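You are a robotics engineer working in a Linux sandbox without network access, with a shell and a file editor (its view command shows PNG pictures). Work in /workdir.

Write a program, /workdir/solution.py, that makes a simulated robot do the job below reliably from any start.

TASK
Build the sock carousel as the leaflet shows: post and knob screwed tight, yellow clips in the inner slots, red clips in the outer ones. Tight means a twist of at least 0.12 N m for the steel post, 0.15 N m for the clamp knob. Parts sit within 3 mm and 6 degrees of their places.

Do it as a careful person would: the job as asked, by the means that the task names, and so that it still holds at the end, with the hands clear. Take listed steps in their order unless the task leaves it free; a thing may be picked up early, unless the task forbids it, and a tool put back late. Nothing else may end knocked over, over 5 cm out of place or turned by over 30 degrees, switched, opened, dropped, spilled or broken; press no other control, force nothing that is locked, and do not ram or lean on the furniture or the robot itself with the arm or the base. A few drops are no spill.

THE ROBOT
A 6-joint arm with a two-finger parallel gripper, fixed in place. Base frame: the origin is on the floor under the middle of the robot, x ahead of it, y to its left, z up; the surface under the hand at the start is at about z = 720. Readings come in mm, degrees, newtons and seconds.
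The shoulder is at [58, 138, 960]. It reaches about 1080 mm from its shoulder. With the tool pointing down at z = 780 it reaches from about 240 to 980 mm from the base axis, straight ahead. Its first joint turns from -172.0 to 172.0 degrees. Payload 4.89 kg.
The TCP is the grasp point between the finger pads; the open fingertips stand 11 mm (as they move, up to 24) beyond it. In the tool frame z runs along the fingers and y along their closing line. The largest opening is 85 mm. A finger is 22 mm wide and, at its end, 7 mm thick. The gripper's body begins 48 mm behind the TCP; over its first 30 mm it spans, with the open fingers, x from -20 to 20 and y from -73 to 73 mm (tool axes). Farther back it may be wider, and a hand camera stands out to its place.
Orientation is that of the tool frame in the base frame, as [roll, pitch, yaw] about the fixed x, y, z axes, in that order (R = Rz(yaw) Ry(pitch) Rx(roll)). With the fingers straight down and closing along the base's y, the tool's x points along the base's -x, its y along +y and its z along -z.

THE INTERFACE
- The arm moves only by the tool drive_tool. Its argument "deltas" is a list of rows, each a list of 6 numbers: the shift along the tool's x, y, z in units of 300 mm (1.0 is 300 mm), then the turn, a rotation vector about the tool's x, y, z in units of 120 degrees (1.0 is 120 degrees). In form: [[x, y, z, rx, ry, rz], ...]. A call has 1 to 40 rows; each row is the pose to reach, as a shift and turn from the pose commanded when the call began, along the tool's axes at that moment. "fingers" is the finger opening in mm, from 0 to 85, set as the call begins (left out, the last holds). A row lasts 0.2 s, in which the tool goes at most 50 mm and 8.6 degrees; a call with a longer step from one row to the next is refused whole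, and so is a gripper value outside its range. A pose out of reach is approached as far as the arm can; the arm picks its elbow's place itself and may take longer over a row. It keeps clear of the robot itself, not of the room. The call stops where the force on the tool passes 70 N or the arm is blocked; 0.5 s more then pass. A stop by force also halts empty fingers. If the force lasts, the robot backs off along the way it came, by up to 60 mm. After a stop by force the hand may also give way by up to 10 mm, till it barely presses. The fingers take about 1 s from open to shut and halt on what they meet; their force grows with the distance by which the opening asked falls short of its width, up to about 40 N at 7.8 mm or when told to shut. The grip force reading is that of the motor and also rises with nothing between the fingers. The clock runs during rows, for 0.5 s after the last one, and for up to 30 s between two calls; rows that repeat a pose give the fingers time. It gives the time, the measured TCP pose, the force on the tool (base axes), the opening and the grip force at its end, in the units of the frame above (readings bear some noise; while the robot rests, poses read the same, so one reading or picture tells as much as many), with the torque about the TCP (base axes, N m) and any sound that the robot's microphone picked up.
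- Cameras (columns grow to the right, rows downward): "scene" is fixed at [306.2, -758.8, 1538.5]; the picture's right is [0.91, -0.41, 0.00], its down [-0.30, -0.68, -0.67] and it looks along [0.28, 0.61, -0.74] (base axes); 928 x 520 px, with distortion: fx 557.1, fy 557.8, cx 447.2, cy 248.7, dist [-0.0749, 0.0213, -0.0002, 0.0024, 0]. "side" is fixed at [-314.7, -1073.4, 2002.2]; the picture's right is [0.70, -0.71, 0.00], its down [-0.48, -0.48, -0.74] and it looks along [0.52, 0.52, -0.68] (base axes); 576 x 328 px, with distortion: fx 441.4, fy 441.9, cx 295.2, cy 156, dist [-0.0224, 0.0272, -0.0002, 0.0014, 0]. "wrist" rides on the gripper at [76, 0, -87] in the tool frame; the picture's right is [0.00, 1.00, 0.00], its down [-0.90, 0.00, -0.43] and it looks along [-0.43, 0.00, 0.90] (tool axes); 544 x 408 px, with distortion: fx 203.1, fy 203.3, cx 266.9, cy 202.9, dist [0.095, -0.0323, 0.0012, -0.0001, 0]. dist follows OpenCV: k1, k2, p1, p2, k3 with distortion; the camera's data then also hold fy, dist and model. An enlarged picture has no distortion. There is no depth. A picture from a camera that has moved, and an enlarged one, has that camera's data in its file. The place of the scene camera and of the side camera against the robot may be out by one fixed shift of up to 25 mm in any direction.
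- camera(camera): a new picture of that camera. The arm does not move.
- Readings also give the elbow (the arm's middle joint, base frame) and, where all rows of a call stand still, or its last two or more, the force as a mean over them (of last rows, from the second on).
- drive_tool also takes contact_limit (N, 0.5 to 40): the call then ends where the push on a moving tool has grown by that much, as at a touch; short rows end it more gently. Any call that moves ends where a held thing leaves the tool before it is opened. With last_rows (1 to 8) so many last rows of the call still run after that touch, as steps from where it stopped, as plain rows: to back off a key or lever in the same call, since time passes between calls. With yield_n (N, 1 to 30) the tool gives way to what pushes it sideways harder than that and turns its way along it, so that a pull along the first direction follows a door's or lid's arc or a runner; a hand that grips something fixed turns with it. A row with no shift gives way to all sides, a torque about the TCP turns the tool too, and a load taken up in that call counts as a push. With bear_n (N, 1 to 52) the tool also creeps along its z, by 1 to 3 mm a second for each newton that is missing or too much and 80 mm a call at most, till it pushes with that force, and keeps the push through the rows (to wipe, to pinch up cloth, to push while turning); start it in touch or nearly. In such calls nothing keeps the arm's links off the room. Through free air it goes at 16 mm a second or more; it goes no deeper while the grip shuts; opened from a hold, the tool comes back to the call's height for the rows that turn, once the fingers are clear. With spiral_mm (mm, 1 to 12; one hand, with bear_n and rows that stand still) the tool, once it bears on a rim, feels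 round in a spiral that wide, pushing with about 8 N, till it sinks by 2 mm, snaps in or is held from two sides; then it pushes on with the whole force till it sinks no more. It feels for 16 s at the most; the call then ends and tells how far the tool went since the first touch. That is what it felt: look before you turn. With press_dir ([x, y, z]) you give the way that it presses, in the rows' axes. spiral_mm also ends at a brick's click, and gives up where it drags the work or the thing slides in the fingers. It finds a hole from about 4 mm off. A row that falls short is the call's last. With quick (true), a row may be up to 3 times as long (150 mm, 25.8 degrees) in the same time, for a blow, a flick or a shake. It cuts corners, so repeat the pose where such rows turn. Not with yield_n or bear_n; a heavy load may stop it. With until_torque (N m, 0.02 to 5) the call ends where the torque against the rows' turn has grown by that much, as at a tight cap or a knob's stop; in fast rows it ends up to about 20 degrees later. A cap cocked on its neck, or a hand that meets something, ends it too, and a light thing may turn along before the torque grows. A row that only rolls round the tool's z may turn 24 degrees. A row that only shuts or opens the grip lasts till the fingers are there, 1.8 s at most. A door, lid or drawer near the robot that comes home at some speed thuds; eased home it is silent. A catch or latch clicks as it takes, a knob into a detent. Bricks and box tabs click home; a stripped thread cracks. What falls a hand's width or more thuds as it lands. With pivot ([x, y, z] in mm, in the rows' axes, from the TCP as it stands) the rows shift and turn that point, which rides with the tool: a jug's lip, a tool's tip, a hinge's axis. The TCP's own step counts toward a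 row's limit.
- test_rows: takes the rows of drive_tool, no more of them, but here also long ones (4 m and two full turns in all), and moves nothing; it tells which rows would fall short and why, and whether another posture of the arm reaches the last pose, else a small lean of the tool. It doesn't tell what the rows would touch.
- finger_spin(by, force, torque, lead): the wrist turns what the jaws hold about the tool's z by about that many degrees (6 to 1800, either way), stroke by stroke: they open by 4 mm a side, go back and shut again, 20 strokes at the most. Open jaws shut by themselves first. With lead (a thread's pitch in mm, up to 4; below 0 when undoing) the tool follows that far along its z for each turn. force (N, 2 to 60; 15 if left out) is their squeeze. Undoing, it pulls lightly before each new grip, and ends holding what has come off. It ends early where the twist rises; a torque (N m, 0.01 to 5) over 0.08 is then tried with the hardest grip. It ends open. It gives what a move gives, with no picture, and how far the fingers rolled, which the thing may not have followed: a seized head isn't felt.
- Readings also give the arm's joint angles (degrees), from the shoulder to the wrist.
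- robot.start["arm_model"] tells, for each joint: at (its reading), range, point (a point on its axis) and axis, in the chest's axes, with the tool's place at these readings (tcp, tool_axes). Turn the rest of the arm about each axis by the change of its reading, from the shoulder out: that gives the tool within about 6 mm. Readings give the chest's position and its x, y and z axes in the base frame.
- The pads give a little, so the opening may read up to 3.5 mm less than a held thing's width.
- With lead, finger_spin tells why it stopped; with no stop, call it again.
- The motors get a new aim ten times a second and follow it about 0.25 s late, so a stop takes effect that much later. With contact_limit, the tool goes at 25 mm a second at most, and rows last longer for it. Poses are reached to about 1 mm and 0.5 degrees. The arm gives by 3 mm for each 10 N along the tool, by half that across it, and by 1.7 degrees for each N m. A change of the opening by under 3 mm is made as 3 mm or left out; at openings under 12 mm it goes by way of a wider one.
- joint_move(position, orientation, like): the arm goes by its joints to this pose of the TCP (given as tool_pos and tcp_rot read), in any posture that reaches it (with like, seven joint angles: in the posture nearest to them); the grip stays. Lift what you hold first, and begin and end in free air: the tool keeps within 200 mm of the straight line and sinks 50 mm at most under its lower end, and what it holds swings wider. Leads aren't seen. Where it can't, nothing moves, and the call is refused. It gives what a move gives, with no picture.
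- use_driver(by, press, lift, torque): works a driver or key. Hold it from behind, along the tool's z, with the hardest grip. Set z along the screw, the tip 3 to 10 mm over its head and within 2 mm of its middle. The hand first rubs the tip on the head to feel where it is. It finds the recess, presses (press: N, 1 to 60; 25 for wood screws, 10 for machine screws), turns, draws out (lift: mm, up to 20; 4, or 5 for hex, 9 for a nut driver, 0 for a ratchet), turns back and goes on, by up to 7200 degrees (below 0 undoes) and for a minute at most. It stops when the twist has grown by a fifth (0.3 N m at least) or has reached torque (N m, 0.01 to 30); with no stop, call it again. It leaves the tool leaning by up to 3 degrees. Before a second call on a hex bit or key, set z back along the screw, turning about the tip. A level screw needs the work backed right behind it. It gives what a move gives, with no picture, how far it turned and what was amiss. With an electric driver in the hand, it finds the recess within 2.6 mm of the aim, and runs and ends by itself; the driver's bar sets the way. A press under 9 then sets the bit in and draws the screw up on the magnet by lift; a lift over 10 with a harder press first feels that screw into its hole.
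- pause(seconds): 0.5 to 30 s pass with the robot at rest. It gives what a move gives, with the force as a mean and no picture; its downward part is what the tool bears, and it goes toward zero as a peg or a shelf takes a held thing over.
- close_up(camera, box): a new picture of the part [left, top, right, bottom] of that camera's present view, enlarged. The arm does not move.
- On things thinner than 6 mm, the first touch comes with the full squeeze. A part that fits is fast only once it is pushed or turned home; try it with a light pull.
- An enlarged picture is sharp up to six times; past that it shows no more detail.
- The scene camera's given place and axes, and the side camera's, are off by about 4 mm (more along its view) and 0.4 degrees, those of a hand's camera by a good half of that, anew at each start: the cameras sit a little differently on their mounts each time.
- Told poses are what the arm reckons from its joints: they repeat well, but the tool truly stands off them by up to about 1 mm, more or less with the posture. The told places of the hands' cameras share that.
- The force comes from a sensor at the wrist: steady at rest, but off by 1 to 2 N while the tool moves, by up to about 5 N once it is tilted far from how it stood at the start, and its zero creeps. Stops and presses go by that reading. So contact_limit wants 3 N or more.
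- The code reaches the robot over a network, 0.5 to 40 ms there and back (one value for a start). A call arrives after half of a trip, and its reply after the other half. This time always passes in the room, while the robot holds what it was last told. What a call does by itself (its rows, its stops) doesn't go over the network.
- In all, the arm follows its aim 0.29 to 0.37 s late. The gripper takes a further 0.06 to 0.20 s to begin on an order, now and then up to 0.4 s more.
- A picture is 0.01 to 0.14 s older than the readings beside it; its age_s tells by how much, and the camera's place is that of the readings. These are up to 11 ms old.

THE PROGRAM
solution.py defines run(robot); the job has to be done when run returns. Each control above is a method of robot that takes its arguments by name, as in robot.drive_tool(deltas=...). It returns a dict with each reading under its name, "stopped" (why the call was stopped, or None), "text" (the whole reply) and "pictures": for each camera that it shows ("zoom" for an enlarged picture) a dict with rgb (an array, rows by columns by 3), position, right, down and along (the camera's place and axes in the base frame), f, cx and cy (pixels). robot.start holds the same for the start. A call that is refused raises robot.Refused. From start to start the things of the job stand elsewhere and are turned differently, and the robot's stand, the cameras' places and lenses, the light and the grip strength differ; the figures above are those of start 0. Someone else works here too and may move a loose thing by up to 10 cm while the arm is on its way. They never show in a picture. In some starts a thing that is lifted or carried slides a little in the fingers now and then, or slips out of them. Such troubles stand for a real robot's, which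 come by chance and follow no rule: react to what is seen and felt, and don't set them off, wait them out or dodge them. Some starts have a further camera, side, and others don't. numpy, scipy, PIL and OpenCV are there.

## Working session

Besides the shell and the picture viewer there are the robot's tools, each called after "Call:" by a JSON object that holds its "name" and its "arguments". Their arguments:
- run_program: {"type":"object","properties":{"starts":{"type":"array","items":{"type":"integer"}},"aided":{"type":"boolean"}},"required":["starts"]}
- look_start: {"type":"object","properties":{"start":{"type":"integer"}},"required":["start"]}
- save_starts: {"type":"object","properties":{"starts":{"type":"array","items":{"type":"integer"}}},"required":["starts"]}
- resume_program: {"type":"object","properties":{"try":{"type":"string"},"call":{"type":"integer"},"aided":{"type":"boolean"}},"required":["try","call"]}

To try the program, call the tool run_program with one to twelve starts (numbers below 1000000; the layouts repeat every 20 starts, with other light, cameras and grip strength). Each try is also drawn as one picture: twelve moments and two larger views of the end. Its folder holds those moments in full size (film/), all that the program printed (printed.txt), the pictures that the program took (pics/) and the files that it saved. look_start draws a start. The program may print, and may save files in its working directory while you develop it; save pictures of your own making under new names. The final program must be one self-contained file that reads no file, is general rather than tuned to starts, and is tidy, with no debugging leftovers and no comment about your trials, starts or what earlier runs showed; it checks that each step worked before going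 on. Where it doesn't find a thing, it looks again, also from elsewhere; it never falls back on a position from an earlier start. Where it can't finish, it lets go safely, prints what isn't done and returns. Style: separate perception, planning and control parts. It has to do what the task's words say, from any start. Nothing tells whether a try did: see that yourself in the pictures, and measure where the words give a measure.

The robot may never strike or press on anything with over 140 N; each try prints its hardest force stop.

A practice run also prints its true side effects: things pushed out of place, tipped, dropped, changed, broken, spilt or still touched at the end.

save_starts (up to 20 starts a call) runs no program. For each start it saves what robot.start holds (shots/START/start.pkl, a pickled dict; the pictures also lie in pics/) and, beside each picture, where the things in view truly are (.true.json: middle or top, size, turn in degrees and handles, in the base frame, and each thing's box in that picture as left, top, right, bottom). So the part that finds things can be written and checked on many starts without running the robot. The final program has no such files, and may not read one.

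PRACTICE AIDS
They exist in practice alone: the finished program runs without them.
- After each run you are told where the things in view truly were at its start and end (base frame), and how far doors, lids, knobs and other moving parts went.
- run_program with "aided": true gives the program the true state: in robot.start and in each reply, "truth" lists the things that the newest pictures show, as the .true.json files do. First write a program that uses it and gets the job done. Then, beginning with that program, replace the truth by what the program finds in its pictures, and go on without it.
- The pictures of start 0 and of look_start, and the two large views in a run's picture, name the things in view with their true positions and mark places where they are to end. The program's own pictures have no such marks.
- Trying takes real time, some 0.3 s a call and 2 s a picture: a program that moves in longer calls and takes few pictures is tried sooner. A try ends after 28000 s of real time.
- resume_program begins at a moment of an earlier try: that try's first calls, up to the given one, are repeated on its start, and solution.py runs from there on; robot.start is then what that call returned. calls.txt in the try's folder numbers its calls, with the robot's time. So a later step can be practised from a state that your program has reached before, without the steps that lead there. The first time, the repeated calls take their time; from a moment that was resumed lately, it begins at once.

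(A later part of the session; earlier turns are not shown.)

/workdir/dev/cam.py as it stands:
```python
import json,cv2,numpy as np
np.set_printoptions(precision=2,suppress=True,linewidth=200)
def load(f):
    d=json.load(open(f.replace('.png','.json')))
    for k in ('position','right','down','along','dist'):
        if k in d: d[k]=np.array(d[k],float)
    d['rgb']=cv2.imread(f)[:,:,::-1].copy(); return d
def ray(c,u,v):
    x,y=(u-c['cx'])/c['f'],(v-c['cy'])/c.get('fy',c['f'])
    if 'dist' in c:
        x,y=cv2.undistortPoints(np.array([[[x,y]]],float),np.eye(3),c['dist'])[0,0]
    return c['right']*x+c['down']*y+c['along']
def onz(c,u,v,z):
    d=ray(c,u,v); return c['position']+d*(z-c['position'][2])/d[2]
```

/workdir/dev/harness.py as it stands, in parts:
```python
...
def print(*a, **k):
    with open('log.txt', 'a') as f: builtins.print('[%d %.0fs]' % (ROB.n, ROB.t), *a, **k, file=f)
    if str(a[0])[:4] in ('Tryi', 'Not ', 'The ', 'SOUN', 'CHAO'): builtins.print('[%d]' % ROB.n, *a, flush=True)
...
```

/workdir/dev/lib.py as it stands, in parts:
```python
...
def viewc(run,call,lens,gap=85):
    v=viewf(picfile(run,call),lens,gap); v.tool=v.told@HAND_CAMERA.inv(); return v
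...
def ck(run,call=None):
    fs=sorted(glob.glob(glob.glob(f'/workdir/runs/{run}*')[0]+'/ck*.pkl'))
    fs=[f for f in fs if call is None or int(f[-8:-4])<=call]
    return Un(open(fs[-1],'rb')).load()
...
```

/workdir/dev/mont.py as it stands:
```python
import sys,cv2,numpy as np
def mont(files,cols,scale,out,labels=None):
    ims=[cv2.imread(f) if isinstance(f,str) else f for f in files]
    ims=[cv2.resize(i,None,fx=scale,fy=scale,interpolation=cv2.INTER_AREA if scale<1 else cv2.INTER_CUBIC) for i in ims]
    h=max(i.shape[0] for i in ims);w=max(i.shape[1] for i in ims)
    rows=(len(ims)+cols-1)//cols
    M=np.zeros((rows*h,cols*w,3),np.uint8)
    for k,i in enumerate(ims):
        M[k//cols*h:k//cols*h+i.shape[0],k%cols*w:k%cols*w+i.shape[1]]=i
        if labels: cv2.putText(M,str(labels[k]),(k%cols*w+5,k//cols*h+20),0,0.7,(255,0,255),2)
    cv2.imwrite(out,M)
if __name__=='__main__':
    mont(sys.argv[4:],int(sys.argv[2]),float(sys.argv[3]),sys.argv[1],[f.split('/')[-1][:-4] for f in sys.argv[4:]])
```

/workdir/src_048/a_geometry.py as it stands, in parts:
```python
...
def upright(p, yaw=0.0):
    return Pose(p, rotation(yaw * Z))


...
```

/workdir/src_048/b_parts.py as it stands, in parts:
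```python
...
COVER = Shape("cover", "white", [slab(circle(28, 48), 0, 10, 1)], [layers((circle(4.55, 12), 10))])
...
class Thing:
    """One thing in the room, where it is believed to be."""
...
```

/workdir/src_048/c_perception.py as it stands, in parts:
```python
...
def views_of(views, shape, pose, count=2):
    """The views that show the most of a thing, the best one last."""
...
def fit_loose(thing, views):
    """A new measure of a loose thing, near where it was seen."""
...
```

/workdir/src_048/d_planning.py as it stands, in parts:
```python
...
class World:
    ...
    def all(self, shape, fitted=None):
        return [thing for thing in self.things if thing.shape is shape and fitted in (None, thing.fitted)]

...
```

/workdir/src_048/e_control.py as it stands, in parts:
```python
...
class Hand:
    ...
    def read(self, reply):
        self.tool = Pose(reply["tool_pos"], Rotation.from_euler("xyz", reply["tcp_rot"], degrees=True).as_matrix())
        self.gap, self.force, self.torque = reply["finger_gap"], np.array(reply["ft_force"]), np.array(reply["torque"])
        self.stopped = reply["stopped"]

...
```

```bash
cd /workdir && cat src/c_perception.py | sed -n 1,470p
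```

```text
# ======================================================================================
# Perception
# ======================================================================================
class Lens:
    """What is learnt about the hand camera: its colour cast and how it truly sits on its mount."""

    def __init__(self):
        self.correction, self.gain, self.table_tone = Pose(), np.ones(3, np.float32), 38.0

    def balance(self, views):
        pixels = np.vstack([view.smooth[::3, ::3].reshape(-1, 3) for view in views])
        pale = pixels[(pixels.min(1) > 0.72 * pixels.max(1)) & (abs(pixels.max(1) - 195) < 52)]
        if len(pale) > 200:
            self.gain = 1 / np.median(pale / pale.mean(1, keepdims=True), axis=0)
        hue, strength, value = cv2.cvtColor(pixels[None] * self.gain, cv2.COLOR_RGB2HSV)[0].T
        brown = (abs(hue - 30) < 15) & (strength > 0.35) & (value > 60)
        if brown.any():
            self.table_tone = float(np.median((hue + 20 * strength)[brown]))
        for view in views:
            view.shares.clear()

    def share(self, rgb, colour):
        """How well each pixel goes with a colour, from 0 to 1."""
        hue, strength, value = cv2.split(cv2.cvtColor(rgb * self.gain, cv2.COLOR_RGB2HSV))
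        hue, tone = np.where(hue > 300, hue - 360, hue), hue + 20 * strength - self.table_tone
        teal = ramp(abs(hue - 172), 55, 35) * ramp(strength, 0.15, 0.28) * ramp(value, 15, 30)
        brown = ramp(abs(hue - 32), 24, 18) * ramp(strength, 0.15, 0.25) * ramp(value, 20, 40)
        yellow = ramp(hue + 30 * strength, 62, 67) * ramp(hue, 36, 42) * ramp(hue, 85, 72) * ramp(value, 35, 55)
        olive = ramp(abs(hue - 55), 19, 15) * ramp(strength, 0.42, 0.52) * ramp(abs(value - 80), 70, 50)
        return {"teal": lambda: teal,
                "white": lambda: ramp(strength, 0.36, 0.2) * ramp(value, 60, 100),
                "grey": lambda: ramp(strength, 0.45, 0.25),
                "yellow": lambda: yellow * ramp(strength, 0.3, 0.4),
                "dull yellow": lambda: np.max([yellow, ramp(abs(hue - 60), 16, 12), olive], 0)
                * ramp(strength, 0.16, 0.26),
                "red": lambda: ramp(abs(hue - 1), 18, 12) * ramp(strength, 0.32, 0.45) * ramp(value, 35, 55),
                "wood": lambda: brown * ramp(tone, 3.5, 6.5) * ramp(strength, 0.28, 0.36) * (1 - yellow),
                "table": lambda: brown * ramp(strength, 0.26, 0.36) * (1 - yellow)}[colour]()


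class View:
    """One enlarged picture of the hand camera, with the hand as it stood."""

    def __init__(self, picture, lens, tool, gap):
        u, _, v = np.linalg.svd(np.column_stack([picture["right"], picture["down"], picture["along"]]))
        self.told, self.lens, self.tool, self.gap = Pose(picture["position"], u @ v), lens, tool, gap
        self.focus, self.centre = picture["f"], np.array([picture["cx"], picture["cy"]])
        self.smooth = cv2.GaussianBlur(np.asarray(picture["rgb"], np.float32), (0, 0), 0.8)
        self.size = np.array(self.smooth.shape[1::-1])
        self.shares, self.screen, self.blockers = {}, None, []

    @property
    def camera(self):
        return self.told @ self.lens.correction

    def share(self, colour):
        if colour not in self.shares:
            self.shares[colour] = self.lens.share(self.smooth, colour).astype(np.float32)
        return self.shares[colour]

    def project(self, points, camera=None):
        seen = (camera or self.camera).inv()(points)
        return seen[..., :2] / np.maximum(seen[..., 2:], 5.0) * self.focus + self.centre

    def shows(self, points, camera=None, border=4):
        """Which points lie in the picture, and not behind the fingers or anything else that is known to hide them."""
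        pixels = self.project(points, camera)
        shown = ((pixels > border) & (pixels < self.size - border - 1)).all(1)
        if self.screen is not None:
            column, row = np.clip(np.round(pixels), 0, self.size - 1).astype(int).T
            shown &= self.screen[row, column] == 0
        for thing in self.blockers:
            shown &= ~thing.hides(self.told.p, points)
        return shown & ~behind_hand(self.tool.inv()(points), self.gap)

    def outlines(self, shape, pose, camera=None, above=-np.inf):
        """The mask of a thing in this picture, and the corners that bound each of its solids."""
        mask, loops = np.zeros(self.size[::-1], np.uint8), []
        for solid in shape.solids:
            points = np.maximum(pose(solid), (-np.inf, -np.inf, above))
            pixels = np.clip(self.project(points, camera), -5000, 5000)
            order = cv2.convexHull(pixels.astype(np.float32), returnPoints=False)[:, 0]
            cv2.fillConvexPoly(mask, np.round(pixels[order] * 16).astype(np.int32), 1, shift=4)
            loops.append(points[order])
        return mask, loops

    def screen_off(self, shape, pose, above=-np.inf):
        """Leaves out the pixels that a nearer thing covers, or its part above a height."""
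        mask = cv2.dilate(self.outlines(shape, pose, above=above)[0], np.ones((7, 7), np.uint8))
        self.screen = mask if self.screen is None else self.screen | mask

    def sample(self, image, pixels):
        pixels = pixels.astype(np.float32)
        return cv2.remap(image, pixels[..., 0], pixels[..., 1], cv2.INTER_LINEAR, borderMode=cv2.BORDER_REPLICATE)


class Edges:
    """Points on a thing's outline and rims in one view, and how far off the picture's edges lie from them."""

    def __init__(self, view, camera, shape, colour, pose, span, floor):
        self.camera = camera
        mask, loops = view.outlines(shape, pose, camera)
        facing = unit(camera.p - pose(shape.centre)) @ pose.R[:, 2]
        rims = [pose(rim) for rim in shape.rims if facing * np.sign(rim[0, 2] - shape.centre[2]) > 0.3]
        spots = [self.spread(view, loop, number >= len(loops)) for number, loop in enumerate(loops + rims)]
        points, normals, on_rim = (np.concatenate(column) for column in zip(*spots))
        pixels = view.project(points, camera)
        column, row = np.clip(np.round(pixels + 2.2 * normals), 0, view.size - 1).astype(int).T
        keep = (on_rim | (mask[row, column] == 0)) & view.shows(points, camera) & (points[:, 2] > floor)
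        self.points, self.pixels, self.normals, self.on_rim = points[keep], pixels[keep], normals[keep], on_rim[keep]
        self.offset = self.weight = self.inside = self.blended = np.zeros(0)
        seen = camera.inv()(self.points)
        if keep.any():
            self.search(view, colour, np.clip(span * view.focus / np.linalg.norm(seen, axis=1, keepdims=True), 2.5, 50))
        across = np.column_stack([self.normals, -(self.normals * seen[:, :2]).sum(1) / seen[:, 2]])
        self.pull = (across * view.focus / seen[:, 2:]) @ camera.R.T

    def spread(self, view, loop, is_rim):
        """Evenly spaced points round a loop, with normals that point away from the material."""
        pixels = np.clip(view.project(loop, self.camera), -5000, 5000)
        sides = np.roll(pixels, -1, 0) - pixels
        lengths = np.linalg.norm(sides, axis=1) + 1e-9
        marks = np.arange(1.0, lengths.sum(), max(4.0, lengths.sum() / 200))
        side = np.searchsorted(np.cumsum(lengths), marks)
        share = 1 - (np.cumsum(lengths)[side] - marks) / lengths[side]
        normals = (sides[:, ::-1] * (1, -1) / lengths[:, None])[side]
        normals *= np.sign((normals * (pixels[side] - pixels.mean(0))).sum(1, keepdims=True)) * (-1 if is_rim else 1)
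        return loop[side] + share[:, None] * (np.roll(loop, -1, 0) - loop)[side], normals, np.full(len(side), is_rim)

    def search(self, view, colour, reach):
        """Finds the likeliest edge of the colour along each normal, within a reach in pixels."""
        step = 0.5 if reach.max() < 8 else 1.0
        one, count = int(1 / step), int((reach.max() + 2.5) / step)
        along = np.arange(-count, count + 1) * step
        line = self.pixels[:, None] + along[:, None] * self.normals[:, None]
        rgb = view.sample(view.smooth, line)
        drop = np.roll(rgb, one, 1) - np.roll(rgb, -one, 1)
        slope = np.linalg.norm(drop, axis=2)
        inside, outside = np.ones_like(slope), np.zeros_like(slope)
        if colour != MIRROR:
            share = view.sample(view.share(colour), line)
            slope[self.on_rim] = np.maximum(drop[self.on_rim].sum(2), 0) / 1.7
            inside, outside = np.roll(share, 2 * one, 1), np.roll(share, -2 * one, 1) * ~self.on_rim[:, None]
        before, after = np.roll(slope, 1, 1), np.roll(slope, -1, 1)
        score = ramp(slope, 3, 22) * inside * (1 - 0.75 * outside) * (slope >= before) * (slope >= after)
        best = np.argmax(score * np.exp(-0.5 * (along / reach) ** 2) * (abs(along) <= reach), axis=1)
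        at = np.arange(len(best)), best
        bend = np.minimum(before[at] - 2 * slope[at] + after[at], -1e-6)
        self.offset = along[best] + step * np.clip(0.5 * (before[at] - after[at]) / bend, -1, 1)
        self.weight = score[at] * (abs(along[best]) <= reach[:, 0])
        self.inside, self.blended = inside[:, count], (inside * outside)[:, count]

    def motion(self, frame):
        """How the points move along their normals, per mm and degree of a shift and turn in a frame."""
        lever = np.radians(np.cross(self.points - frame.p, self.pull))
        return np.hstack([self.pull @ frame.R, lever @ frame.R])

    @property
    def matched(self):
        return (self.weight > 0.15) & (abs(self.offset) < 1.5)

    @property
    def lopsidedness(self):
        return np.linalg.norm(self.normals[self.matched].mean(0) - self.normals.mean(0)) if self.matched.any() else 1.0


class Fit(Thing):
    """The pose that best lays a shape's edges onto those of some views.

    slack says how far the guess may be off (three shifts, three turns) in the anchor's frame, reach how far
    edges are looked for; what lies below floor is hidden, and rim_trust weighs rims against the outline.
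    seen is the length of the outline in view, support the share of it that was found (less if all lies on one
    side), and merit ranks rival fits to the same views.
    """
    MOUNT_SLACK = np.array([2.0, 2.0, 2.5, 0.25, 0.25, 0.25])
    ARM_SLACK = 0.3
    UNEVENLY_LIT = {"white": "grey", "yellow": "dull yellow"}

    def __init__(self, shape, guess, views, slack, anchor=None, reach=6.0, floor=-np.inf, calibrate=False,
                 shaded=False, rim_trust=1.0):
        super().__init__(shape, guess)
        self.rim_trust = rim_trust
        self.colour = self.UNEVENLY_LIT.get(shape.colour, shape.colour) if shaded else shape.colour
        self.views, self.floor, self.anchor = views, floor, anchor or level_frame(shape, guess)
        self.mount, self.cameras = Pose(), [view.camera for view in views]
        loose = np.repeat([self.ARM_SLACK] * (len(views) - 1) + [self.ARM_SLACK if calibrate else 0.0], 3)
        self.slack = np.maximum(np.concatenate([slack, self.MOUNT_SLACK * calibrate, loose]), 1e-3)
        self.moved = np.zeros(len(self.slack))
        for span in np.geomspace(max(reach, 1.0), 0.5, 5 + int(reach > 4) + int(reach > 10)):
            self.improve(self.edges(span))
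        self.found = self.edges(0.5)
        self.seen = sum(len(edges.offset) for edges in self.found)
        matched = sum(edges.matched.sum() for edges in self.found)
        unclear = sum((edges.blended * ~edges.matched).sum() for edges in self.found)
        missed = self.seen - matched - 0.6 * unclear
        self.support, self.merit = matched / (matched + missed + 3), matched - 1.5 * missed
        self.support *= 1 - 0.5 * ramp(min(edges.lopsidedness for edges in self.found), 0.45, 0.8)

    def edges(self, span):
        return [Edges(view, camera, self.shape, self.colour, self.pose, span, self.floor)
                for view, camera in zip(self.views, self.cameras)]

    def improve(self, found):
        rows = []
        for number, edges in enumerate(found):
            block = np.zeros((len(edges.offset), len(self.slack)))
            block[:, :6], block[:, 6:12] = edges.motion(self.anchor), -edges.motion(edges.camera)
            block[:, 12 + 3 * number:15 + 3 * number] = block[:, 6:9]
            rows.append(block)
        rows = np.vstack(rows)
        offset, trust, on_rim = (np.concatenate([getattr(edges, key) for edges in found])
                                 for key in ("offset", "weight", "on_rim"))
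        if trust.sum() < 2:
            return
        trust = trust * np.where(on_rim, self.rim_trust, 1)
        step, widest = np.zeros(len(self.slack)), max(np.percentile(abs(offset[trust > 0]), 80), 1.0)
        for scale in np.geomspace(1.5 * widest, max(widest / 3, 0.9), 4):
            weight = trust / (1 + ((offset - rows @ step) / scale) ** 2) ** 2 / (1 + 0.5 * scale) ** 2
            step = np.linalg.solve(rows.T @ (rows * weight[:, None]) + np.diag(self.slack ** -2),
                                   rows.T @ (weight * offset) - self.moved / self.slack ** 2)
        self.moved += step
        self.pose = self.anchor @ twist(step) @ self.anchor.inv() @ self.pose
        self.anchor = self.anchor.shifted(self.anchor.R @ step[:3])
        self.mount = self.mount @ twist(step[6:12])
        self.cameras = [camera @ twist(step[6:12]) @ Pose(shift)
                        for camera, shift in zip(self.cameras, step[12:].reshape(-1, 3))]


def best_fit(fits):
    return max(fits, key=lambda fit: fit.merit, default=None)


def level_frame(shape, pose):
    """A level frame in the middle of a thing, with x under the thing's own x."""
    return upright(pose(shape.centre), pose.yaw)


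class Plan:
    """The views of a survey, laid onto level planes and seen from straight above."""
    CELL = 2.5

    def __init__(self, views, level, middle, radius):
        self.views, self.level, self.maps = views, level, {}
        steps = np.arange(-radius, radius, self.CELL)
        self.grid = np.stack(np.meshgrid(middle[0] + steps, middle[1] + steps), -1)

    def map(self, colour, height):
        """The colour's share on a plane, from the view that looks most steeply; NaN where none shows it."""
        height = 10 * round(height / 10)
        if (colour, height) not in self.maps:
            points = np.dstack([self.grid, np.full(self.grid.shape[:2], self.level + height)])
            result, steepest = np.full(points.shape[:2], np.nan, np.float32), np.zeros(points.shape[:2])
            for view in self.views:
                pixels, rays = view.project(points), view.camera.p - points
                steep = rays[..., 2] / np.linalg.norm(rays, axis=2)
                better = ((pixels > 1) & (pixels < view.size - 2)).all(2) & (steep > steepest)
                better[better] = view.shows(points[better], border=1)
                result[better], steepest[better] = view.sample(view.share(colour), pixels)[better], steep[better]
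            self.maps[colour, height] = result
        return self.maps[colour, height]

    def stencil(self, shape, pose):
        """A filter that answers 1 to the shape's plan on an empty ground."""
        half = int(np.linalg.norm(pose(shape.corners)[:, :2], axis=1).max() / self.CELL) + 7
        inner = np.zeros((2 * half + 1, 2 * half + 1), np.uint8)
        for solid in shape.solids:
            hull = cv2.convexHull((pose(solid)[:, :2] / self.CELL + half).astype(np.float32))
            cv2.fillConvexPoly(inner, np.round(hull * 16).astype(np.int32), 1, shift=4)
        away = ndimage.distance_transform_edt(~ndimage.binary_fill_holes(inner)) * self.CELL
        ring = (away > 5) & (away < 15)
        return (inner / inner.sum() - ring / ring.sum()).astype(np.float32)

    def spots(self, shape, rest, allowed, count, least=0.25):
        """The likeliest poses of a shape that rests in a given way."""
        heights = rest(shape.corners)[:, 2]
        shares = np.nan_to_num(self.map(shape.colour, heights.min() if shape is POST_TOP else 0.85 * heights.max()))
        standing, step = shape.is_round and abs(rest.R[2, 2]) > 0.99, np.clip(700 / shape.radius, 5, 20)
        yaws = [0] if standing else np.arange(0, 360 if shape is POST_GLEAM else 180, step)
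        scores = np.stack([cv2.filter2D(shares, -1, self.stencil(shape, upright((0, 0, 0), yaw) @ rest),
                                        borderType=cv2.BORDER_CONSTANT) for yaw in yaws])
        score = scores.max(0) * allowed
        apart = int(max(11, 0.5 * shape.radius / self.CELL))
        peaks = np.argwhere((score == ndimage.maximum_filter(score, apart)) & (score > least))
        peaks = sorted(map(tuple, peaks), key=lambda peak: -score[peak])[:count]
        return [upright((*self.grid[peak], self.level), yaws[scores[(slice(None), *peak)].argmax()]) for peak in peaks]

    def at(self, mask, point):
        cell = np.clip(np.round((point[:2] - self.grid[0, 0]) / self.CELL).astype(int), 0, len(self.grid) - 1)
        return mask[cell[1], cell[0]]

    def table(self):
        """The outline of the table top, as far as it is seen."""
        brown = ndimage.binary_opening(self.map("table", 0) > 0.5, iterations=6)
        labels, count = ndimage.label(brown)
        if not count:
            return None
        points = self.grid[labels == np.bincount(labels[brown]).argmax()]
        return cv2.convexHull(points.astype(np.float32))[:, 0]

    def within(self, outline, margin):
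        mask = np.zeros(self.grid.shape[:2], np.uint8)
        cv2.fillConvexPoly(mask, np.round((outline - self.grid[0, 0]) / self.CELL).astype(np.int32), 1)
        return ndimage.distance_transform_edt(mask) * self.CELL > margin

    def covered(self, things):
        mask = np.zeros(self.grid.shape[:2], np.uint8)
        for thing in things:
            if thing.middle[2] < self.level + 100:
                corners = (thing.pose(thing.shape.corners)[:, :2] - self.grid[0, 0]) / self.CELL
                cv2.fillConvexPoly(mask, cv2.convexHull(np.round(corners).astype(np.int32)), 1)
        return mask > 0

    def leaflet(self, table):
        """The leaflet's pose, from the long straight edge on which it stands."""
        brown = self.map("table", 0) > 0.5
        sheet = ndimage.binary_opening(ndimage.binary_closing(self.map("white", 0) > 0.5, iterations=2), iterations=8)
        edge = self.grid[sheet & ndimage.binary_dilation(brown, iterations=2) & self.within(table, 25)]
        best = 80, None
        for yaw in np.arange(-50, 50, 0.5):
            local = edge @ rotation(yaw * Z)[:2, :2]
            depth = densest(local[:, 0], 7)
            row = local[abs(local[:, 0] - depth) < 3.6, 1]
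            row = row[abs(row - densest(row, 440)) < 221]
            if len(row) > best[0]:
                middle = depth * heading(yaw) + np.percentile(row, [1, 99]).mean() * heading(yaw + 90)
                best = len(row), upright(middle + self.level * Z, yaw)
        return best[1]


def densest(values, width):
    """The middle of the window that holds the most values."""
    values = np.sort(values)
    if not len(values):
        return 0.0
    return values[np.argmax(np.searchsorted(values, values + width) - np.arange(len(values)))] + width / 2


def views_of(views, shape, pose, count=2):
    """The views that show the most of a thing, the best one last."""
    def worth(view):
        ray = view.camera.p - pose(shape.centre)
        return view.shows(pose(shape.corners)).mean() ** 2 * unit(ray)[2] * view.focus / np.linalg.norm(ray)

    best = sorted(views, key=worth)[-count:]
    return [view for view in best if worth(view) >= 0.25 * worth(best[-1])]


def resting_poses(shape, spot, rests):
    """The poses of a thing on a spot, over some ways to rest and the turns that look alike from afar."""
    return [spot @ upright((0, 0, 0), turn) @ rest for rest in rests
            for turn in (shape.trials if rest.tilt < 15 else (0, 90, 180, 270) if shape.radius < 35 else (0, 180))]


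def fit_resting(shape, spot, rests, views):
    """The best fit of a thing near a spot; a part that is long, or not well matched, may be propped up."""
    views = views_of(views, shape, spot @ rests[0])
    floor = spot.p[2] + RACK_TOP if rests[0] is IN_RACK else -np.inf

    def best(lifts, slack):
        fits = [Fit(shape, guess, views, slack, reach=10, floor=floor)
                for lift in lifts for guess in resting_poses(shape, spot.shifted(lift * Z), rests)]
        return best_fit([fit for fit in fits if fit.cloud[:, 2].min() > spot.p[2] - 9] or fits)

    if shape in (ARM, POST_GLEAM):
        return best((0, 18), (15, 15, 15, 2, 12, 15) if shape is ARM else (15, 15, 15, 10, 10, 15))
    fit = best([0], (15, 15, 1, 0.5, 0.5, 15))
    if 0.2 < fit.support < 0.7 and shape in PARTS and rests[0] is not IN_RACK:
        return best_fit([fit, best((8, 30), (15, 15, 12, 10, 10, 15))])
    return fit


def fit_loose(thing, views):
    """A new measure of a loose thing, near where it was seen."""
    shape, pose = thing.look, thing.pose
    floor = pose.p[2] - IN_RACK.p[2] + RACK_TOP if shape in CLIP_SLOTS and pose.tilt < 30 else -np.inf
    slack = (8, 8, 4, 2, 4, 8) if shape is ARM else (8, 8, 1.5, 1, 1, 8 * bool(shape.period or pose.tilt > 30))
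    measure = functools.partial(Fit, shape, views=views, slack=slack, floor=floor, shaded=shape is COVER)
    best = measure(pose, reach=7)
    if best.support < 0.85:
        guesses = [pose.turned(turn * pose.R[:, 2], about=thing.middle) for turn in shape.trials]
        best = best_fit([best] + [measure(guess, reach=12) for guess in guesses])
    return best


def fit_anyhow(first, views, level):
    """Goes on from a first fit, with views from two sides, to a thing that may lie any way up and on anything."""
    shape, pose = first.shape, first.pose
    if shape is ARM:
        guesses = [pose @ Pose().turned(roll * X, about=-5 * Z) for roll in range(30, 360, 30)]
        guesses += [guess.turned(180 * Z, about=first.middle) for guess in guesses[2::3] + [pose]]
    else:
        rests = [rest for rest in shape.rests if rest is not IN_RACK]
        guesses = [guess for lift in (0, FOOT_TOP)
                   for guess in resting_poses(shape, upright((*first.middle[:2], level + lift), pose.yaw), rests)]
    fits = [Fit(shape, guess, views, (12, 12, 12, 12, 12, 12), reach=12) for guess in guesses]
    again = [Fit(shape, pose, views, np.repeat(slack, 3), reach=reach, floor=first.floor)
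             for slack, reach in (((2, 1), 1), ((10, 8), 5), ((10, 8), 14))]
    best = best_fit(again + [fit for fit in fits if fit.cloud[:, 2].min() > level - 6])
    return best if best.merit > best_fit(again).merit + 0.03 * best.seen else best_fit(again)


def fit_held(shape, guess, view, floor):
    """The fit of a thing between the fingers, where it may have slid down, swung or sit off the middle."""
    pads = view.tool @ Pose((finger_tip(view.gap) - 8) * Z)
    across = pads.R[:, 1]
    slack = np.array((3, 0.7, 3, 0.7, 3, 4 * bool(shape.period) if shape.is_round else 0.7))
    kept = Fit(shape, guess, [view], slack, pads, 4, floor, shaded=True)
    if kept.support > 0.8:
        return kept
    guesses = [guess.shifted(slide * (across[2] * across - Z)).turned(swing * across, about=pads.p)
               for slide in (0, 6, 13, 21) + (30, 40) * (shape is POST)
               for swing in (0, 8, -8, 16, -16, 26, -26, 38, -38)]
    guesses += [guess.shifted(aside * across) for aside in (-2, 2)]
    slid = max((Fit(shape, other, [view], 1.5 * slack, pads, 6, floor, shaded=True) for other in guesses),
               key=lambda fit: fit.merit - 0.25 * angle_between(fit.pose.R[:, 2], guess.R[:, 2]))
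    return slid if slid.merit > kept.merit + 0.15 * kept.seen and slid.support > 0.75 else kept


def detect(plan, shape, rests, allowed, count, known=(), least=0.45, doubted=(), former=()):
    """Up to count fits of different things of one shape, none of them where a known thing of that colour is."""
    taken = [thing for thing in known if thing.shape.colour == shape.colour.replace("grey", "white")]
    racks, feet = ([thing for thing in known if thing.shape is kind] for kind in (RACK, FOOT))
    fits = [fit_resting(shape, thing.pose, [Pose()], plan.views) for thing in former]
    for rest in rests[::2] if shape is ARM else rests:
        for spot in plan.spots(shape, rest, allowed & ~plan.covered(taken), count + 3):
            is_on_foot = shape in PARTS and any(spot.apart(foot.pose)[0] < FOOT_RADIUS for foot in feet)
            fits.append(fit_resting(shape, spot.shifted(is_on_foot * FOOT_TOP * Z), rests if shape is ARM else [rest],
                                    plan.views))
    for fit in fits:
        if fit.floor > -np.inf and not any(box_distance(rack.pose.inv()(fit.cloud), RACK.boxes) < 0 for rack in racks):
            fit.support -= 0.2
    chosen = []
    for fit in ranked(fits, doubted):
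        in_view = max(view.shows(fit.cloud[::5]).mean() for view in fit.views) > 0.5 and fit.seen > 24
        is_free = plan.at(allowed, fit.middle) and not any(overlap(fit, other) for other in chosen + taken)
        if in_view and is_free and fit.support > least:
            chosen.append(fit)
    return chosen[:count]


def detect_post(plan, allowed, known, doubted, anywhere):
    """The post: in a stand if no view tells against that, or else standing or lying anywhere."""
    guesses = [upright(stand.pose.p) @ IN_STAND for stand in known if stand.shape is STAND]
    fits = [Fit(POST_TOP, guess, views_of(plan.views, POST_TOP, guess), (5, 5, 1, 0.5, 0.5, 0), reach=8)
            for guess in guesses]
    fits = [fit for fit in fits
            if fit.support > 0.35 or fit.seen < 20 and not any(overlap(fit, other) for other in doubted)]
    if anywhere and not fits:
        fits = [fit for look in (POST_TOP, POST_GLEAM)
                for fit in detect(plan, look, look.rests, allowed, 1, known, 0.5, doubted)]
    return ranked(fits, doubted)[:1]


def ranked(fits, doubted):
    """The likeliest first; those in a place where a close look has found nothing come late."""
    return sorted(fits, key=lambda fit: 0.3 * any(overlap(fit, other) for other in doubted) - fit.support)


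def overlap(one, other):
    """Whether two sightings claim the same room."""
    apart = cKDTree(other.cloud).query(one.cloud[::3])[0]
    return (apart < 7).mean() > 0.35
```

```bash
cd /workdir && grep -n close_up runs/048_start215/calls.txt | awk '{print $1}' | cut -d: -f2 | tr '\n' ' '; echo; sed -n 1,6p runs/048_start215/calls.txt | cut -c1-300; cat src/e_control.py
```

```text
2 4 6 8 10 12 14 16 18 20 22 24 26 28 30 32 34 43 45 49 51 57 61 63 69 71 101 103 105 107 109 111 113 115 117 119 121 123 125 127 129 133 137 139 141 143 145 147 149 151 153 155 157 159 161 165 168 175 177 181 183 188 189 191 193 198 200 205 208 210 212 217 219 223 226 228 230 235 237 244 247 249 251 256 258 264 266 271 273 275 280 283 285 287 292 295 299 302 305 307 316 317 319 321 323 325 327 329 331 333 335 337 339 341 343 345 347 349 351 353 355 357 359 361 363 365 367 369 373 375 377 379 381 383 385 387 389 391 393 395 396 398 400 402 406 408 410 412 414 416 418 420 422 424 426 428 429 431 433 435 439 441 443 445 447 449 451 453 455 457 459 461 462 464 466 468 472 474 476 478 480 482 484 486 488 490 492 494 495 497 499 501 
1 2.8 s drive_tool
2 2.8 s close_up
3 5.7 s drive_tool
4 5.7 s close_up
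5 8.6 s drive_tool
6 8.6 s close_up


# ======================================================================================
# Control
# ======================================================================================
class Trouble(Exception):
    """Something did not go as planned, and the table has to be looked over again."""


class Hand:
    """Moves the tool, works the fingers and takes pictures."""
    ROW_SHIFT, ROW_TURN, ROW_ROLL, MOST_ROWS = 46.0, 8.2, 23.0, 40

    def __init__(self, robot, lens):
        self.robot, self.lens = robot, lens
        self.read(robot.start)
        self.camera = robot.start["pictures"]["wrist"]

    def read(self, reply):
        self.tool = Pose(reply["tool_pos"], Rotation.from_euler("xyz", reply["tcp_rot"], degrees=True).as_matrix())
        self.gap, self.force, self.torque = reply["finger_gap"], np.array(reply["ft_force"]), np.array(reply["torque"])
        self.stopped = reply["stopped"]

    def send(self, rows, **options):
        """Rows of shifts in mm and turns in degrees; tells whether they all ran."""
        deltas = (np.array(rows, float) / (300, 300, 300, 120, 120, 120)).tolist()
        try:
            self.read(self.robot.drive_tool(deltas=deltas, **options))
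        except self.robot.Refused as refusal:
            raise Trouble(f"a move was refused ({refusal})") from None
        return not self.stopped

    def follow(self, poses, **options):
        """One row for each pose, in as many calls as it takes."""
        while poses:
            steps, poses = [self.tool.inv() @ pose for pose in poses[:self.MOST_ROWS]], poses[self.MOST_ROWS:]
            if not self.send([np.concatenate([step.p, rotation_vector(step.R)]) for step in steps], **options):
                return False
        return True

    def along(self, legs, pace=1.0, **options):
        """Follows closely spaced poses in rows as long as is allowed, and eases into the last."""
        poses, last = [], self.tool
        for leg in legs:
            for pose, following in zip(leg, leg[1:] + [None]):
                if following is None or max(np.divide(last.apart(following), (self.ROW_SHIFT, self.ROW_TURN))) > pace:
                    poses.append(pose)
                    last = pose
        if not poses:
            return True
        return self.follow(poses[:-1] + [([self.tool] + poses)[-2].towards(last, 0.75), last, last], **options)

    def line(self, goal, step, start=None):
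        start = start or self.tool
        count = int(max(np.divide(start.apart(goal), (step, 6.0)))) + 1
        return [start.towards(goal, share) for share in np.linspace(0, 1, count + 1)[1:]]

    def move(self, *goals, step=30.0, **options):
        """Straight to each goal in turn; tells whether nothing stopped it."""
        poses = []
        for goal in goals:
            poses += self.line(goal, step, poses[-1] if poses else None)
        return self.follow(poses + poses[-1:], **options)

    def set_fingers(self, opening):
        self.send([np.zeros(6)], fingers=float(np.clip(opening, 0, 85)))
        return self.gap

    def roll(self, angle, advance=0.0, step=ROW_ROLL, **options):
        """Turns about the tool's z while going along it; tells whether nothing stopped it."""
        count = int(np.ceil(abs(angle) / step))
        return self.send(np.outer(np.arange(1, count + 1) / count, (0, 0, advance, 0, 0, angle)), **options)

    def feel_in(self, direction, width, force):
        """Presses along a direction and feels round for a hole."""
        self.send(np.zeros((2, 6)), bear_n=force, spiral_mm=width, press_dir=(self.tool.R.T @ direction).tolist())

    def wide_view(self):
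        height, width = self.camera["rgb"].shape[:2]
        return self.view_box(self.camera["cx"], 0.285 * height, 0.285 * width)

    def view(self, points, margin=12.0):
        """An enlarged picture that takes in the points and a margin round them."""
        height, width = self.camera["rgb"].shape[:2]
        seen = (self.tool @ HAND_CAMERA).inv()(points)
        depth = np.maximum(seen[:, 2:], 30)
        rays = np.clip(seen[:, :2] / depth, -1.5, 1.5)
        square = np.minimum((rays ** 2).sum(1, keepdims=True), 2)
        bulge = 1 + self.camera["dist"][0] * square + self.camera["dist"][1] * square ** 2
        pixels = rays * bulge * self.camera["f"] + (self.camera["cx"], self.camera["cy"])
        spare = margin * self.camera["f"] / depth
        low = np.clip((pixels - spare).min(0), 0, (width, height))
        high = np.clip((pixels + spare).max(0), 0, (width, height))
        return self.view_box(*(low + high) / 2, max((high - low) * (1, width / height)) / 2)

    def view_box(self, column, row, half_width):
        size = np.array(self.camera["rgb"].shape[1::-1])
        half = np.clip(half_width / size[0], 1 / 10, 1 / 2.2) * size
        middle = np.clip((column, row), half, size - half)
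        corners = np.concatenate([middle - half, middle + half]).astype(int).tolist()
        picture = self.robot.close_up(camera="wrist", box=corners)["pictures"]["zoom"]
        return View(picture, self.lens, self.tool, self.gap)


class Mover:
    """Takes the hand, and what it holds, round the things on the table."""

    def __init__(self, hand, world):
        self.hand, self.world = hand, world
        self.held = self.grip = self.in_hand = None

    @property
    def held_pose(self):
        return self.hand.tool @ self.in_hand

    @property
    def load(self):
        return self.in_hand(self.held.shape.cloud[::3]) if self.held else None

    def travel(self, goal, opening=None):
        options = {} if opening is None or self.held else {"fingers": float(opening)}
        legs = self.world.obstacles().way(self.hand.tool, goal, max([self.hand.gap, *options.values()]), self.load)
        if legs is None:
            raise Trouble("there is no clear way")
        self.hand.along(legs, **options)
        self.check_hold()
        if max(self.hand.tool.apart(goal)) > 6:
            raise Trouble(f"the hand did not get there ({self.hand.stopped})")

    def holds(self):
        """Whether something is in the fingers, by their opening."""
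        if self.held and self.hand.stopped:
            self.hand.set_fingers(0)
        if self.held and self.hand.gap < max(self.grip.width - 5, 0.55 * self.grip.width):
            self.held = None
        return self.held is not None

    def check_hold(self):
        thing = self.held
        if thing and not self.holds():
            raise Trouble(f"the {thing.shape.name} has left the fingers")

    def take(self, thing, grip, tool):
        """Goes in by way of the hovering pose and shuts the fingers on a thing."""
        hover = tool @ Pose(-HOVER * Z)
        if self.hand.tool.apart(hover)[0] > 16:
            self.hand.move(hover)
        self.hand.move(tool, step=10, contact_limit=6)
        if self.hand.tool.apart(tool)[0] > 3 or abs(self.hand.set_fingers(0) - grip.width) > 3:
            self.hand.set_fingers(grip.width + 12)
            self.back_off()
            self.world.shunned.append((thing.shape, grip))
            raise Trouble(f"the fingers did not get hold of the {thing.shape.name}")
        self.held, self.grip, self.in_hand = thing, grip, grip.tool.inv()

    def let_go(self):
        self.held = None
        self.hand.set_fingers(self.grip.width + 12)
        self.back_off()

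    def back_off(self, distance=HOVER):
        self.hand.move(self.hand.tool @ Pose(-distance * Z))

    def withdraw(self):
        """Lowers what is still held onto what lies under it, lets go, and raises the hand."""
        if self.held:
            height = self.hand.tool.p[2] - self.world.level
            self.hand.move(self.hand.tool.shifted(-height * Z), step=5, contact_limit=4)
            self.let_go()
        self.rise()

    def rise(self):
        """Feels its way up."""
        self.hand.move(self.world.obstacles().above(self.hand.tool, self.world.level + 340), step=5, contact_limit=8)

    def view_held(self):
        return self.hand.view(self.held_pose(self.held.shape.corners))

    def view(self, points=None, margin=12.0):
        """A picture of the points, or a wide one, with the thing in hand left out."""
        view = self.hand.wide_view() if points is None else self.hand.view(points, margin)
        if self.held:
            view.screen_off(self.held.shape, self.held_pose)
        return view
```

```bash
cd /workdir && cat > /tmp/t3.py <<'E'
exec(open('/workdir/dev/lib.py').read())
job=ck('049_start215',32); w=job.world; lens=job.hand.lens
print('level',w.level,[ (t.pose.p) for t in w.all(COVER)])
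calls=[int(l.split()[0]) for l in open('/workdir/runs/048_start215/calls.txt') if 'close_up' in l]
wide=[]
for c in calls:
    v=viewc('048_start215',c,lens)
    if v.told.p[2]>w.level+400: wide.append((c,v))
print([c for c,_ in wide])
groups=[[]]
for c,v in wide:
    if groups[-1] and (c-groups[-1][-1][0]>6): groups.append([])
    groups[-1].append((c,v))
cover=w.all(COVER)[0]
for g in groups:
    views=[v for _,v in g]
    f=fit_loose(cover,views_of(views,COVER,cover.pose))
    print(g[0][0],g[-1][0],len(g),f.pose.p,round(f.pose.tilt,1),round(f.support,2),f.seen, 'z-level',round(f.pose.p[2]-w.level,2))
    if f.support>0.55: cover.pose=f.pose
E
python3 /tmp/t3.py; grep -n -i cover runs/049_start215/log.txt | head -20
```

```text
level 718.3134687724443 [array([ 695.51, -247.42,  718.05])]
[2, 4, 6, 8, 10, 12, 14, 16, 18, 20, 22, 24, 43, 105, 107, 109, 111, 113, 115, 117, 119, 121, 123, 125, 127, 137, 139, 141, 143, 145, 147, 149, 151, 153, 155, 157, 159, 316, 317, 319, 321, 323, 325, 327, 329, 331, 333, 335, 337, 339, 341, 345, 347, 349, 351, 353, 355, 357, 359, 361, 363, 365, 367, 373, 375, 377, 379, 381, 383, 385, 387, 389, 391, 393, 395, 396, 406, 408, 410, 412, 414, 416, 418, 420, 422, 424, 426, 428, 429, 439, 441, 443, 445, 447, 449, 451, 453, 455, 457, 459, 461, 462, 472, 474, 476, 478, 480, 482, 484, 486, 488, 490, 492, 494, 495]
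2 24 12 [ 695.6  -247.42  717.92] 0.1 0.8 93 z-level -0.39
43 43 1 [ 695.39 -247.15  718.42] 0.1 0.86 101 z-level 0.11
105 127 12 [ 695.39 -247.15  718.42] 0.1 0.0 93 z-level 0.11
137 159 12 [ 695.39 -247.15  718.42] 0.1 0.0 93 z-level 0.11
316 396 39 [ 695.39 -247.15  718.42] 0.1 0.0 96 z-level 0.11
406 429 13 [ 695.39 -247.15  718.42] 0.1 0.0 93 z-level 0.11
439 462 13 [ 695.39 -247.15  718.42] 0.1 0.0 93 z-level 0.11
472 495 13 [ 695.39 -247.15  718.42] 0.1 0.0 93 z-level 0.11
2:[24 32s]    stock True {'post': 1, 'hub': 1, 'arm': 5, 'cover': 1, 'knob': 1, 'yellow clip': 5, 'red clip': 5} 13.4s level 720.0
3:[32 62s]    stock True {'post': 1, 'hub': 1, 'arm': 5, 'cover': 1, 'knob': 1, 'yellow clip': 5, 'red clip': 5} 12.5s level 718.3
12:[43 94s]    route cover [ 695.5 -247.4  718.1] yaw -1.7 tilt 0.0 cost 1.2 at [ 0.  0. 23.] lean 0/0 j6 -76/-0 open 70  0.5s
13:[45 98s]    loose cover sup 0.98 n233 shift [-0.5 -0.3  0.3] turn [ 0.2 -0.3 -0. ] tries 1
15:[49 106s]    held cover sup 0.93 n204 shift [-0.2 -0.4 -0.3] turn [ 0.2 -0.1  0. ] tries 1
17:[51 110s] Trying again, since the cover has left the fingers.
18:[75 142s]    stock True {'post': 1, 'hub': 1, 'arm': 5, 'knob': 1, 'yellow clip': 5, 'red clip': 5, 'cover': 1} 6.7s level 718.3
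19:[75 142s]      new cover [760.9 166.7 718.7] yaw 1.4 tilt 0.0
135:[256 483s] STEP fit the cover
136:[256 483s]    route cover [760.9 166.7 718.7] yaw 1.4 tilt 0.0 cost 3.5 at [ 1.  3. 25.] lean 8/8 j6 -76/-0 open 70  1.8s
137:[258 488s]    loose cover sup 0.87 n189 shift [-9.5 -1.6  5.4] turn [-0.1  0.1 -0. ] tries 1
138:[258 488s]    route cover [751.4 165.2 724. ] yaw 1.4 tilt 0.2 cost 1.3 at [ 0.  0. 23.] lean 0/0 j6 76/0 open 70  1.7s
139:[260 495s]    loose cover sup 0.85 n233 shift [0.1 0.3 0. ] turn [ 0.1 -0.1  0. ] tries 1
141:[264 502s]    held cover sup 0.91 n214 shift [ 1.3 -0.4 -0.7] turn [-0.3 -0.1 -0. ] tries 1
142:[266 507s]    held cover sup 0.91 n198 shift [ 0.7 -0.5  0.4] turn [ 0.1 -0.  -0. ] tries 1
145:[271 516s]    fitted cover sup 0.96 n200 shift [ 0.7 -0.2  0.1] turn [-0.3 -0.7  0. ] tries 1
```

```bash
cd /workdir && cat > /tmp/t3.py <<'E'
exec(open('/workdir/dev/lib.py').read())
job=ck('049_start215',32); w=job.world; lens=job.hand.lens
calls=[int(l.split()[0]) for l in open('/workdir/runs/048_start215/calls.txt') if 'close_up' in l]
V={c:viewc('048_start215',c,lens) for c in calls if c>100}
groups=[(105,127),(137,159),(316,316),(319,341),(343,343),(345,367),(369,369),(373,395)]
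for dz in (0,-1.5,-2.5):
  cover=Thing(COVER,upright((675,402,w.level+dz)))
  for lo,hi in groups:
    views=[v for c,v in V.items() if lo<=c<=hi]
    f=fit_loose(cover,views_of(views,COVER,cover.pose))
    print(dz,lo,hi,f.pose.p,round(f.pose.tilt,1),round(f.support,2),f.seen, 'z-level',round(f.pose.p[2]-w.level,2))
    if f.support>0.55: cover.pose=f.pose
for c in (307,316,317,343,369,398,400,402): print(c,V[c].told.p)
E
python3 /tmp/t3.py
```

```text
0 105 127 [676.33 403.03 717.86] 0.0 0.92 108 z-level -0.46
0 137 159 [676.22 403.09 717.8 ] 0.1 0.95 107 z-level -0.51
0 316 316 [676.22 403.09 717.8 ] 0.1 0.0 0 z-level -0.51
0 319 341 [676.14 402.89 718.12] 0.1 0.96 107 z-level -0.19
0 343 343 [675.73 402.77 718.13] 0.0 0.98 233 z-level -0.18
0 345 367 [676.38 402.95 717.86] 0.0 0.95 108 z-level -0.45
0 369 369 [675.66 402.85 718.02] 0.1 0.97 233 z-level -0.29
0 373 395 [676.27 402.99 717.95] 0.1 0.95 107 z-level -0.36
-1.5 105 127 [676.39 403.16 717.19] 0.1 0.91 107 z-level -1.12
-1.5 137 159 [676.24 403.14 717.51] 0.0 0.95 107 z-level -0.8
-1.5 316 316 [676.24 403.14 717.51] 0.0 0.0 0 z-level -0.8
-1.5 319 341 [676.16 402.92 717.96] 0.1 0.96 107 z-level -0.35
-1.5 343 343 [675.73 402.77 718.12] 0.0 0.98 233 z-level -0.19
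-1.5 345 367 [676.38 402.95 717.87] 0.0 0.95 108 z-level -0.45
-1.5 369 369 [675.66 402.85 718.02] 0.1 0.97 233 z-level -0.29
-1.5 373 395 [676.27 402.99 717.95] 0.1 0.95 107 z-level -0.36
-2.5 105 127 [676.43 403.24 716.75] 0.1 0.91 107 z-level -1.56
-2.5 137 159 [676.26 403.18 717.31] 0.0 0.95 107 z-level -1.0
-2.5 316 316 [676.26 403.18 717.31] 0.0 0.0 0 z-level -1.0
-2.5 319 341 [676.17 402.95 717.86] 0.0 0.96 107 z-level -0.45
-2.5 343 343 [675.73 402.77 718.12] 0.1 0.98 233 z-level -0.19
-2.5 345 367 [676.38 402.94 717.86] 0.0 0.96 108 z-level -0.45
-2.5 369 369 [675.66 402.85 718.02] 0.1 0.97 233 z-level -0.29
-2.5 373 395 [676.27 402.99 717.95] 0.1 0.95 107 z-level -0.36
307 [ 721.4 -180.1 1090.4]
316 [ 675.1  -52.3 1132.2]
317 [ 675.1  -52.3 1132.2]
343 [634.8 451.6 926. ]
369 [637.7 451.7 932.8]
398 [ 727.9  -95.1 1071.5]
400 [ 791.1  -31.6 1072.4]
402 [706.2 463.6 928.5]
```

```bash
cd /workdir && cat > /tmp/t4.py <<'E'
exec(open('/workdir/dev/lib.py').read())
job=ck('049_start215',32); w=job.world; lens=job.hand.lens
calls=[int(l.split()[0]) for l in open('/workdir/runs/048_start215/calls.txt') if 'close_up' in l]
for c in calls:
    if 159<c<320:
        v=viewc('048_start215',c,lens); print(c,v.told.p,v.tool.p,round(v.focus))
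E
python3 /tmp/t4.py; sed -n 158,320p runs/048_start215/calls.txt | awk '{printf "%s:%s ",$1,substr($4,1,2)}'; grep -n "fitted hub\|fitted post" runs/049_start215/log.txt
```

```text
161 [ 850.1 -172.7  844.7] [880.5  -67.8  807.06] 833
165 [ 859.2 -140.4  834.2] [886.11 -34.21 797.52] 661
168 [ 497.1 -206.3  901.8] [ 491.42 -160.51  795.9 ] 661
175 [528.3 -91.3 917.7] [524.49 -98.09 802.44] 899
177 [510.9 -88.2 915.2] [ 516.97 -101.29  800.58] 905
181 [ 490.9 -133.1  920.3] [ 495.96 -144.94  805.5 ] 697
183 [ 714.5 -173.1  982.4] [ 825.19 -205.79  977.45] 386
188 [ 629.4 -148.7  941.9] [ 740.09 -181.39  936.95] 1029
189 [ 629.4 -148.7  941.9] [ 740.09 -181.39  936.94] 1029
191 [881.2 -57.1 918.5] [817.74 -78.58 824.39] 461
193 [846.2  31.  945. ] [782.82   9.46 850.85] 498
198 [885.4 -56.5 904.3] [822.07 -79.14 810.38] 401
200 [ 785.2 -190.7 1044.2] [ 859.34 -230.71  965.16] 291
205 [ 759.6 -179.   991.1] [ 836.07 -220.88  915.31] 417
208 [ 750.7 -174.4 1059.7] [ 827.17 -216.31  983.93] 541
210 [606.4 -94.  917.7] [615.06 -27.17 823.87] 458
212 [512.9 -79.3 942.4] [521.65 -12.52 848.54] 495
217 [ 601.5 -102.   905. ] [610.16 -34.97 811.32] 401
219 [ 784.8 -206.1 1042.9] [ 847.07 -148.15  964.74] 291
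223 [ 769.2 -218.7  991.9] [ 831.55 -162.11  912.8 ] 404
226 [ 763.4 -223.3 1061.4] [ 825.77 -166.73  982.31] 535
228 [453.8 192.4 921.2] [471.93 128.72 826.54] 463
230 [545.7 214.6 946. ] [563.82 150.91 851.34] 498
235 [454.1 198.  904.8] [472.97 133.53 810.82] 401
237 [ 794.6 -179.5 1041.4] [ 778.08 -262.61  962.89] 289
244 [ 802.6 -164.9  991.2] [ 784.58 -246.05  910.98] 401
247 [ 805.5 -158.9 1058.5] [ 787.34 -240.67  978.94] 528
249 [697.1 190.6 856.3] [801.87 211.07 812.14] 338
251 [667.9 281.7 879.7] [772.65 302.13 835.49] 378
256 [727.8 194.8 848.5] [832.58 215.61 804.52] 284
258 [563.3 -75.  920.5] [544.89 -42.35 811.23] 285
264 [457.9 116.  871. ] [512.38  21.44 833.12] 354
266 [533.8 174.4 891.7] [588.01  79.66 853.87] 412
271 [475.9  82.  861.3] [531.64 -12.78 825.88] 364
273 [ 731.4  -36.9 1084.1] [746.77 -69.56 974.36] 349
275 [ 719.9  -40.  1087.8] [736.24 -73.59 978.48] 353
280 [ 751.9 -101.9 1021.3] [ 766.55 -136.54  912.07] 369
283 [ 725.1  -47.4 1055.8] [740.23 -80.97 946.3 ] 420
285 [560.9 218.4 936.2] [543.58 269.52 834.06] 456
287 [468.  200.6 964. ] [450.75 251.74 861.86] 492
292 [560.5 197.5 923.1] [543.13 248.58 820.95] 393
295 [ 804.  -202.2 1052.5] [ 725.1  -208.57  968.36] 296
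299 [ 822.6 -196.4 1002.4] [ 743.4  -202.17  918.5 ] 391
302 [ 825.  -196.8 1071.9] [ 745.8  -202.56  988.  ] 525
305 [740.4 413.  928.6] [664.81 406.17 841.51] 1012
307 [ 721.4 -180.1 1090.4] [ 795.91 -197.83 1003.92] 1021
316 [ 675.1  -52.3 1132.2] [ 748.65  -70.27 1044.95] 892
317 [ 675.1  -52.3 1132.2] [ 748.65  -70.28 1044.95] 372
319 [ 437.2  233.2 1175.3] [ 504.18  268.93 1088.23] 372
158:dr 159:cl 160:dr 161:cl 162:dr 163:dr 164:dr 165:cl 166:dr 167:dr 168:cl 169:dr 170:dr 171:dr 172:dr 173:dr 174:dr 175:cl 176:dr 177:cl 178:dr 179:dr 180:dr 181:cl 182:dr 183:cl 184:dr 185:dr 186:dr 187:dr 188:cl 189:cl 190:dr 191:cl 192:dr 193:cl 194:dr 195:dr 196:dr 197:dr 198:cl 199:dr 200:cl 201:dr 202:dr 203:dr 204:dr 205:cl 206:dr 207:dr 208:cl 209:dr 210:cl 211:dr 212:cl 213:dr 214:dr 215:dr 216:dr 217:cl 218:dr 219:cl 220:dr 221:dr 222:dr 223:cl 224:dr 225:dr 226:cl 227:dr 228:cl 229:dr 230:cl 231:dr 232:dr 233:dr 234:dr 235:cl 236:dr 237:cl 238:dr 239:dr 240:dr 241:dr 242:dr 243:dr 244:cl 245:dr 246:dr 247:cl 248:dr 249:cl 250:dr 251:cl 252:dr 253:dr 254:dr 255:dr 256:cl 257:dr 258:cl 259:dr 260:dr 261:dr 262:dr 263:dr 264:cl 265:dr 266:cl 267:dr 268:dr 269:dr 270:dr 271:cl 272:dr 273:cl 274:dr 275:cl 276:dr 277:dr 278:dr 279:dr 280:cl 281:dr 282:dr 283:cl 284:dr 285:cl 286:dr 287:cl 288:dr 289:dr 290:dr 291:dr 292:cl 293:dr 294:dr 295:cl 296:dr 297:dr 298:dr 299:cl 300:dr 301:dr 302:cl 303:dr 304:dr 305:cl 306:dr 307:cl 308:dr 309:dr 310:dr 311:dr 312:dr 313:dr 314:dr 315:dr 316:cl 317:cl 318:dr 319:cl 320:dr 29:[89 172s]    fitted post's top sup 0.96 n136 shift [-0.1  0.7  0.6] turn [-0.2 -0.5 -0. ] tries 1
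31:[91 178s]    fitted post's top sup 0.68 n139 shift [0.2 0.1 0.2] turn [0.  0.1 0. ] tries 1
46:[127 257s]    fitted post's top sup 0.88 n38 shift [0.6 1.8 0. ] turn [-0. -0. -0.] tries 1
48:[132 268s]    fitted hub sup 0.99 n416 shift [0.3 0.2 0.4] turn [ 0.  -0.1 -0.1] tries 1
57:[144 293s]    fitted hub sup 0.93 n189 shift [ 0.2  0.  -0.1] turn [-0.1  0.3 -0. ] tries 1
59:[146 295s]    fitted hub sup 0.95 n217 shift [ 0.  -0.   0.1] turn [ 0.1 -0.  -0.1] tries 1
82:[175 340s]    fitted hub sup 0.92 n148 shift [0.5 0.  0.4] turn [ 0.3  0.9 -0.1] tries 1
94:[193 371s]    fitted hub sup 0.92 n120 shift [-0.3  0.5  0.2] turn [-0.4  0.4  0.1] tries 1
115:[227 430s]    fitted hub sup 0.92 n46 shift [0.6 0.2 0.1] turn [0.6 0.9 0. ] tries 1
130:[249 474s]    fitted hub sup 0.91 n60 shift [-0.6 -0.8 -0.1] turn [ 0.4 -0.2 -0.3] tries 1
143:[266 507s]    fitted post's top sup 0.88 n22 shift [0.1 0.3 0. ] turn [-0.  0.  0.] tries 1
```

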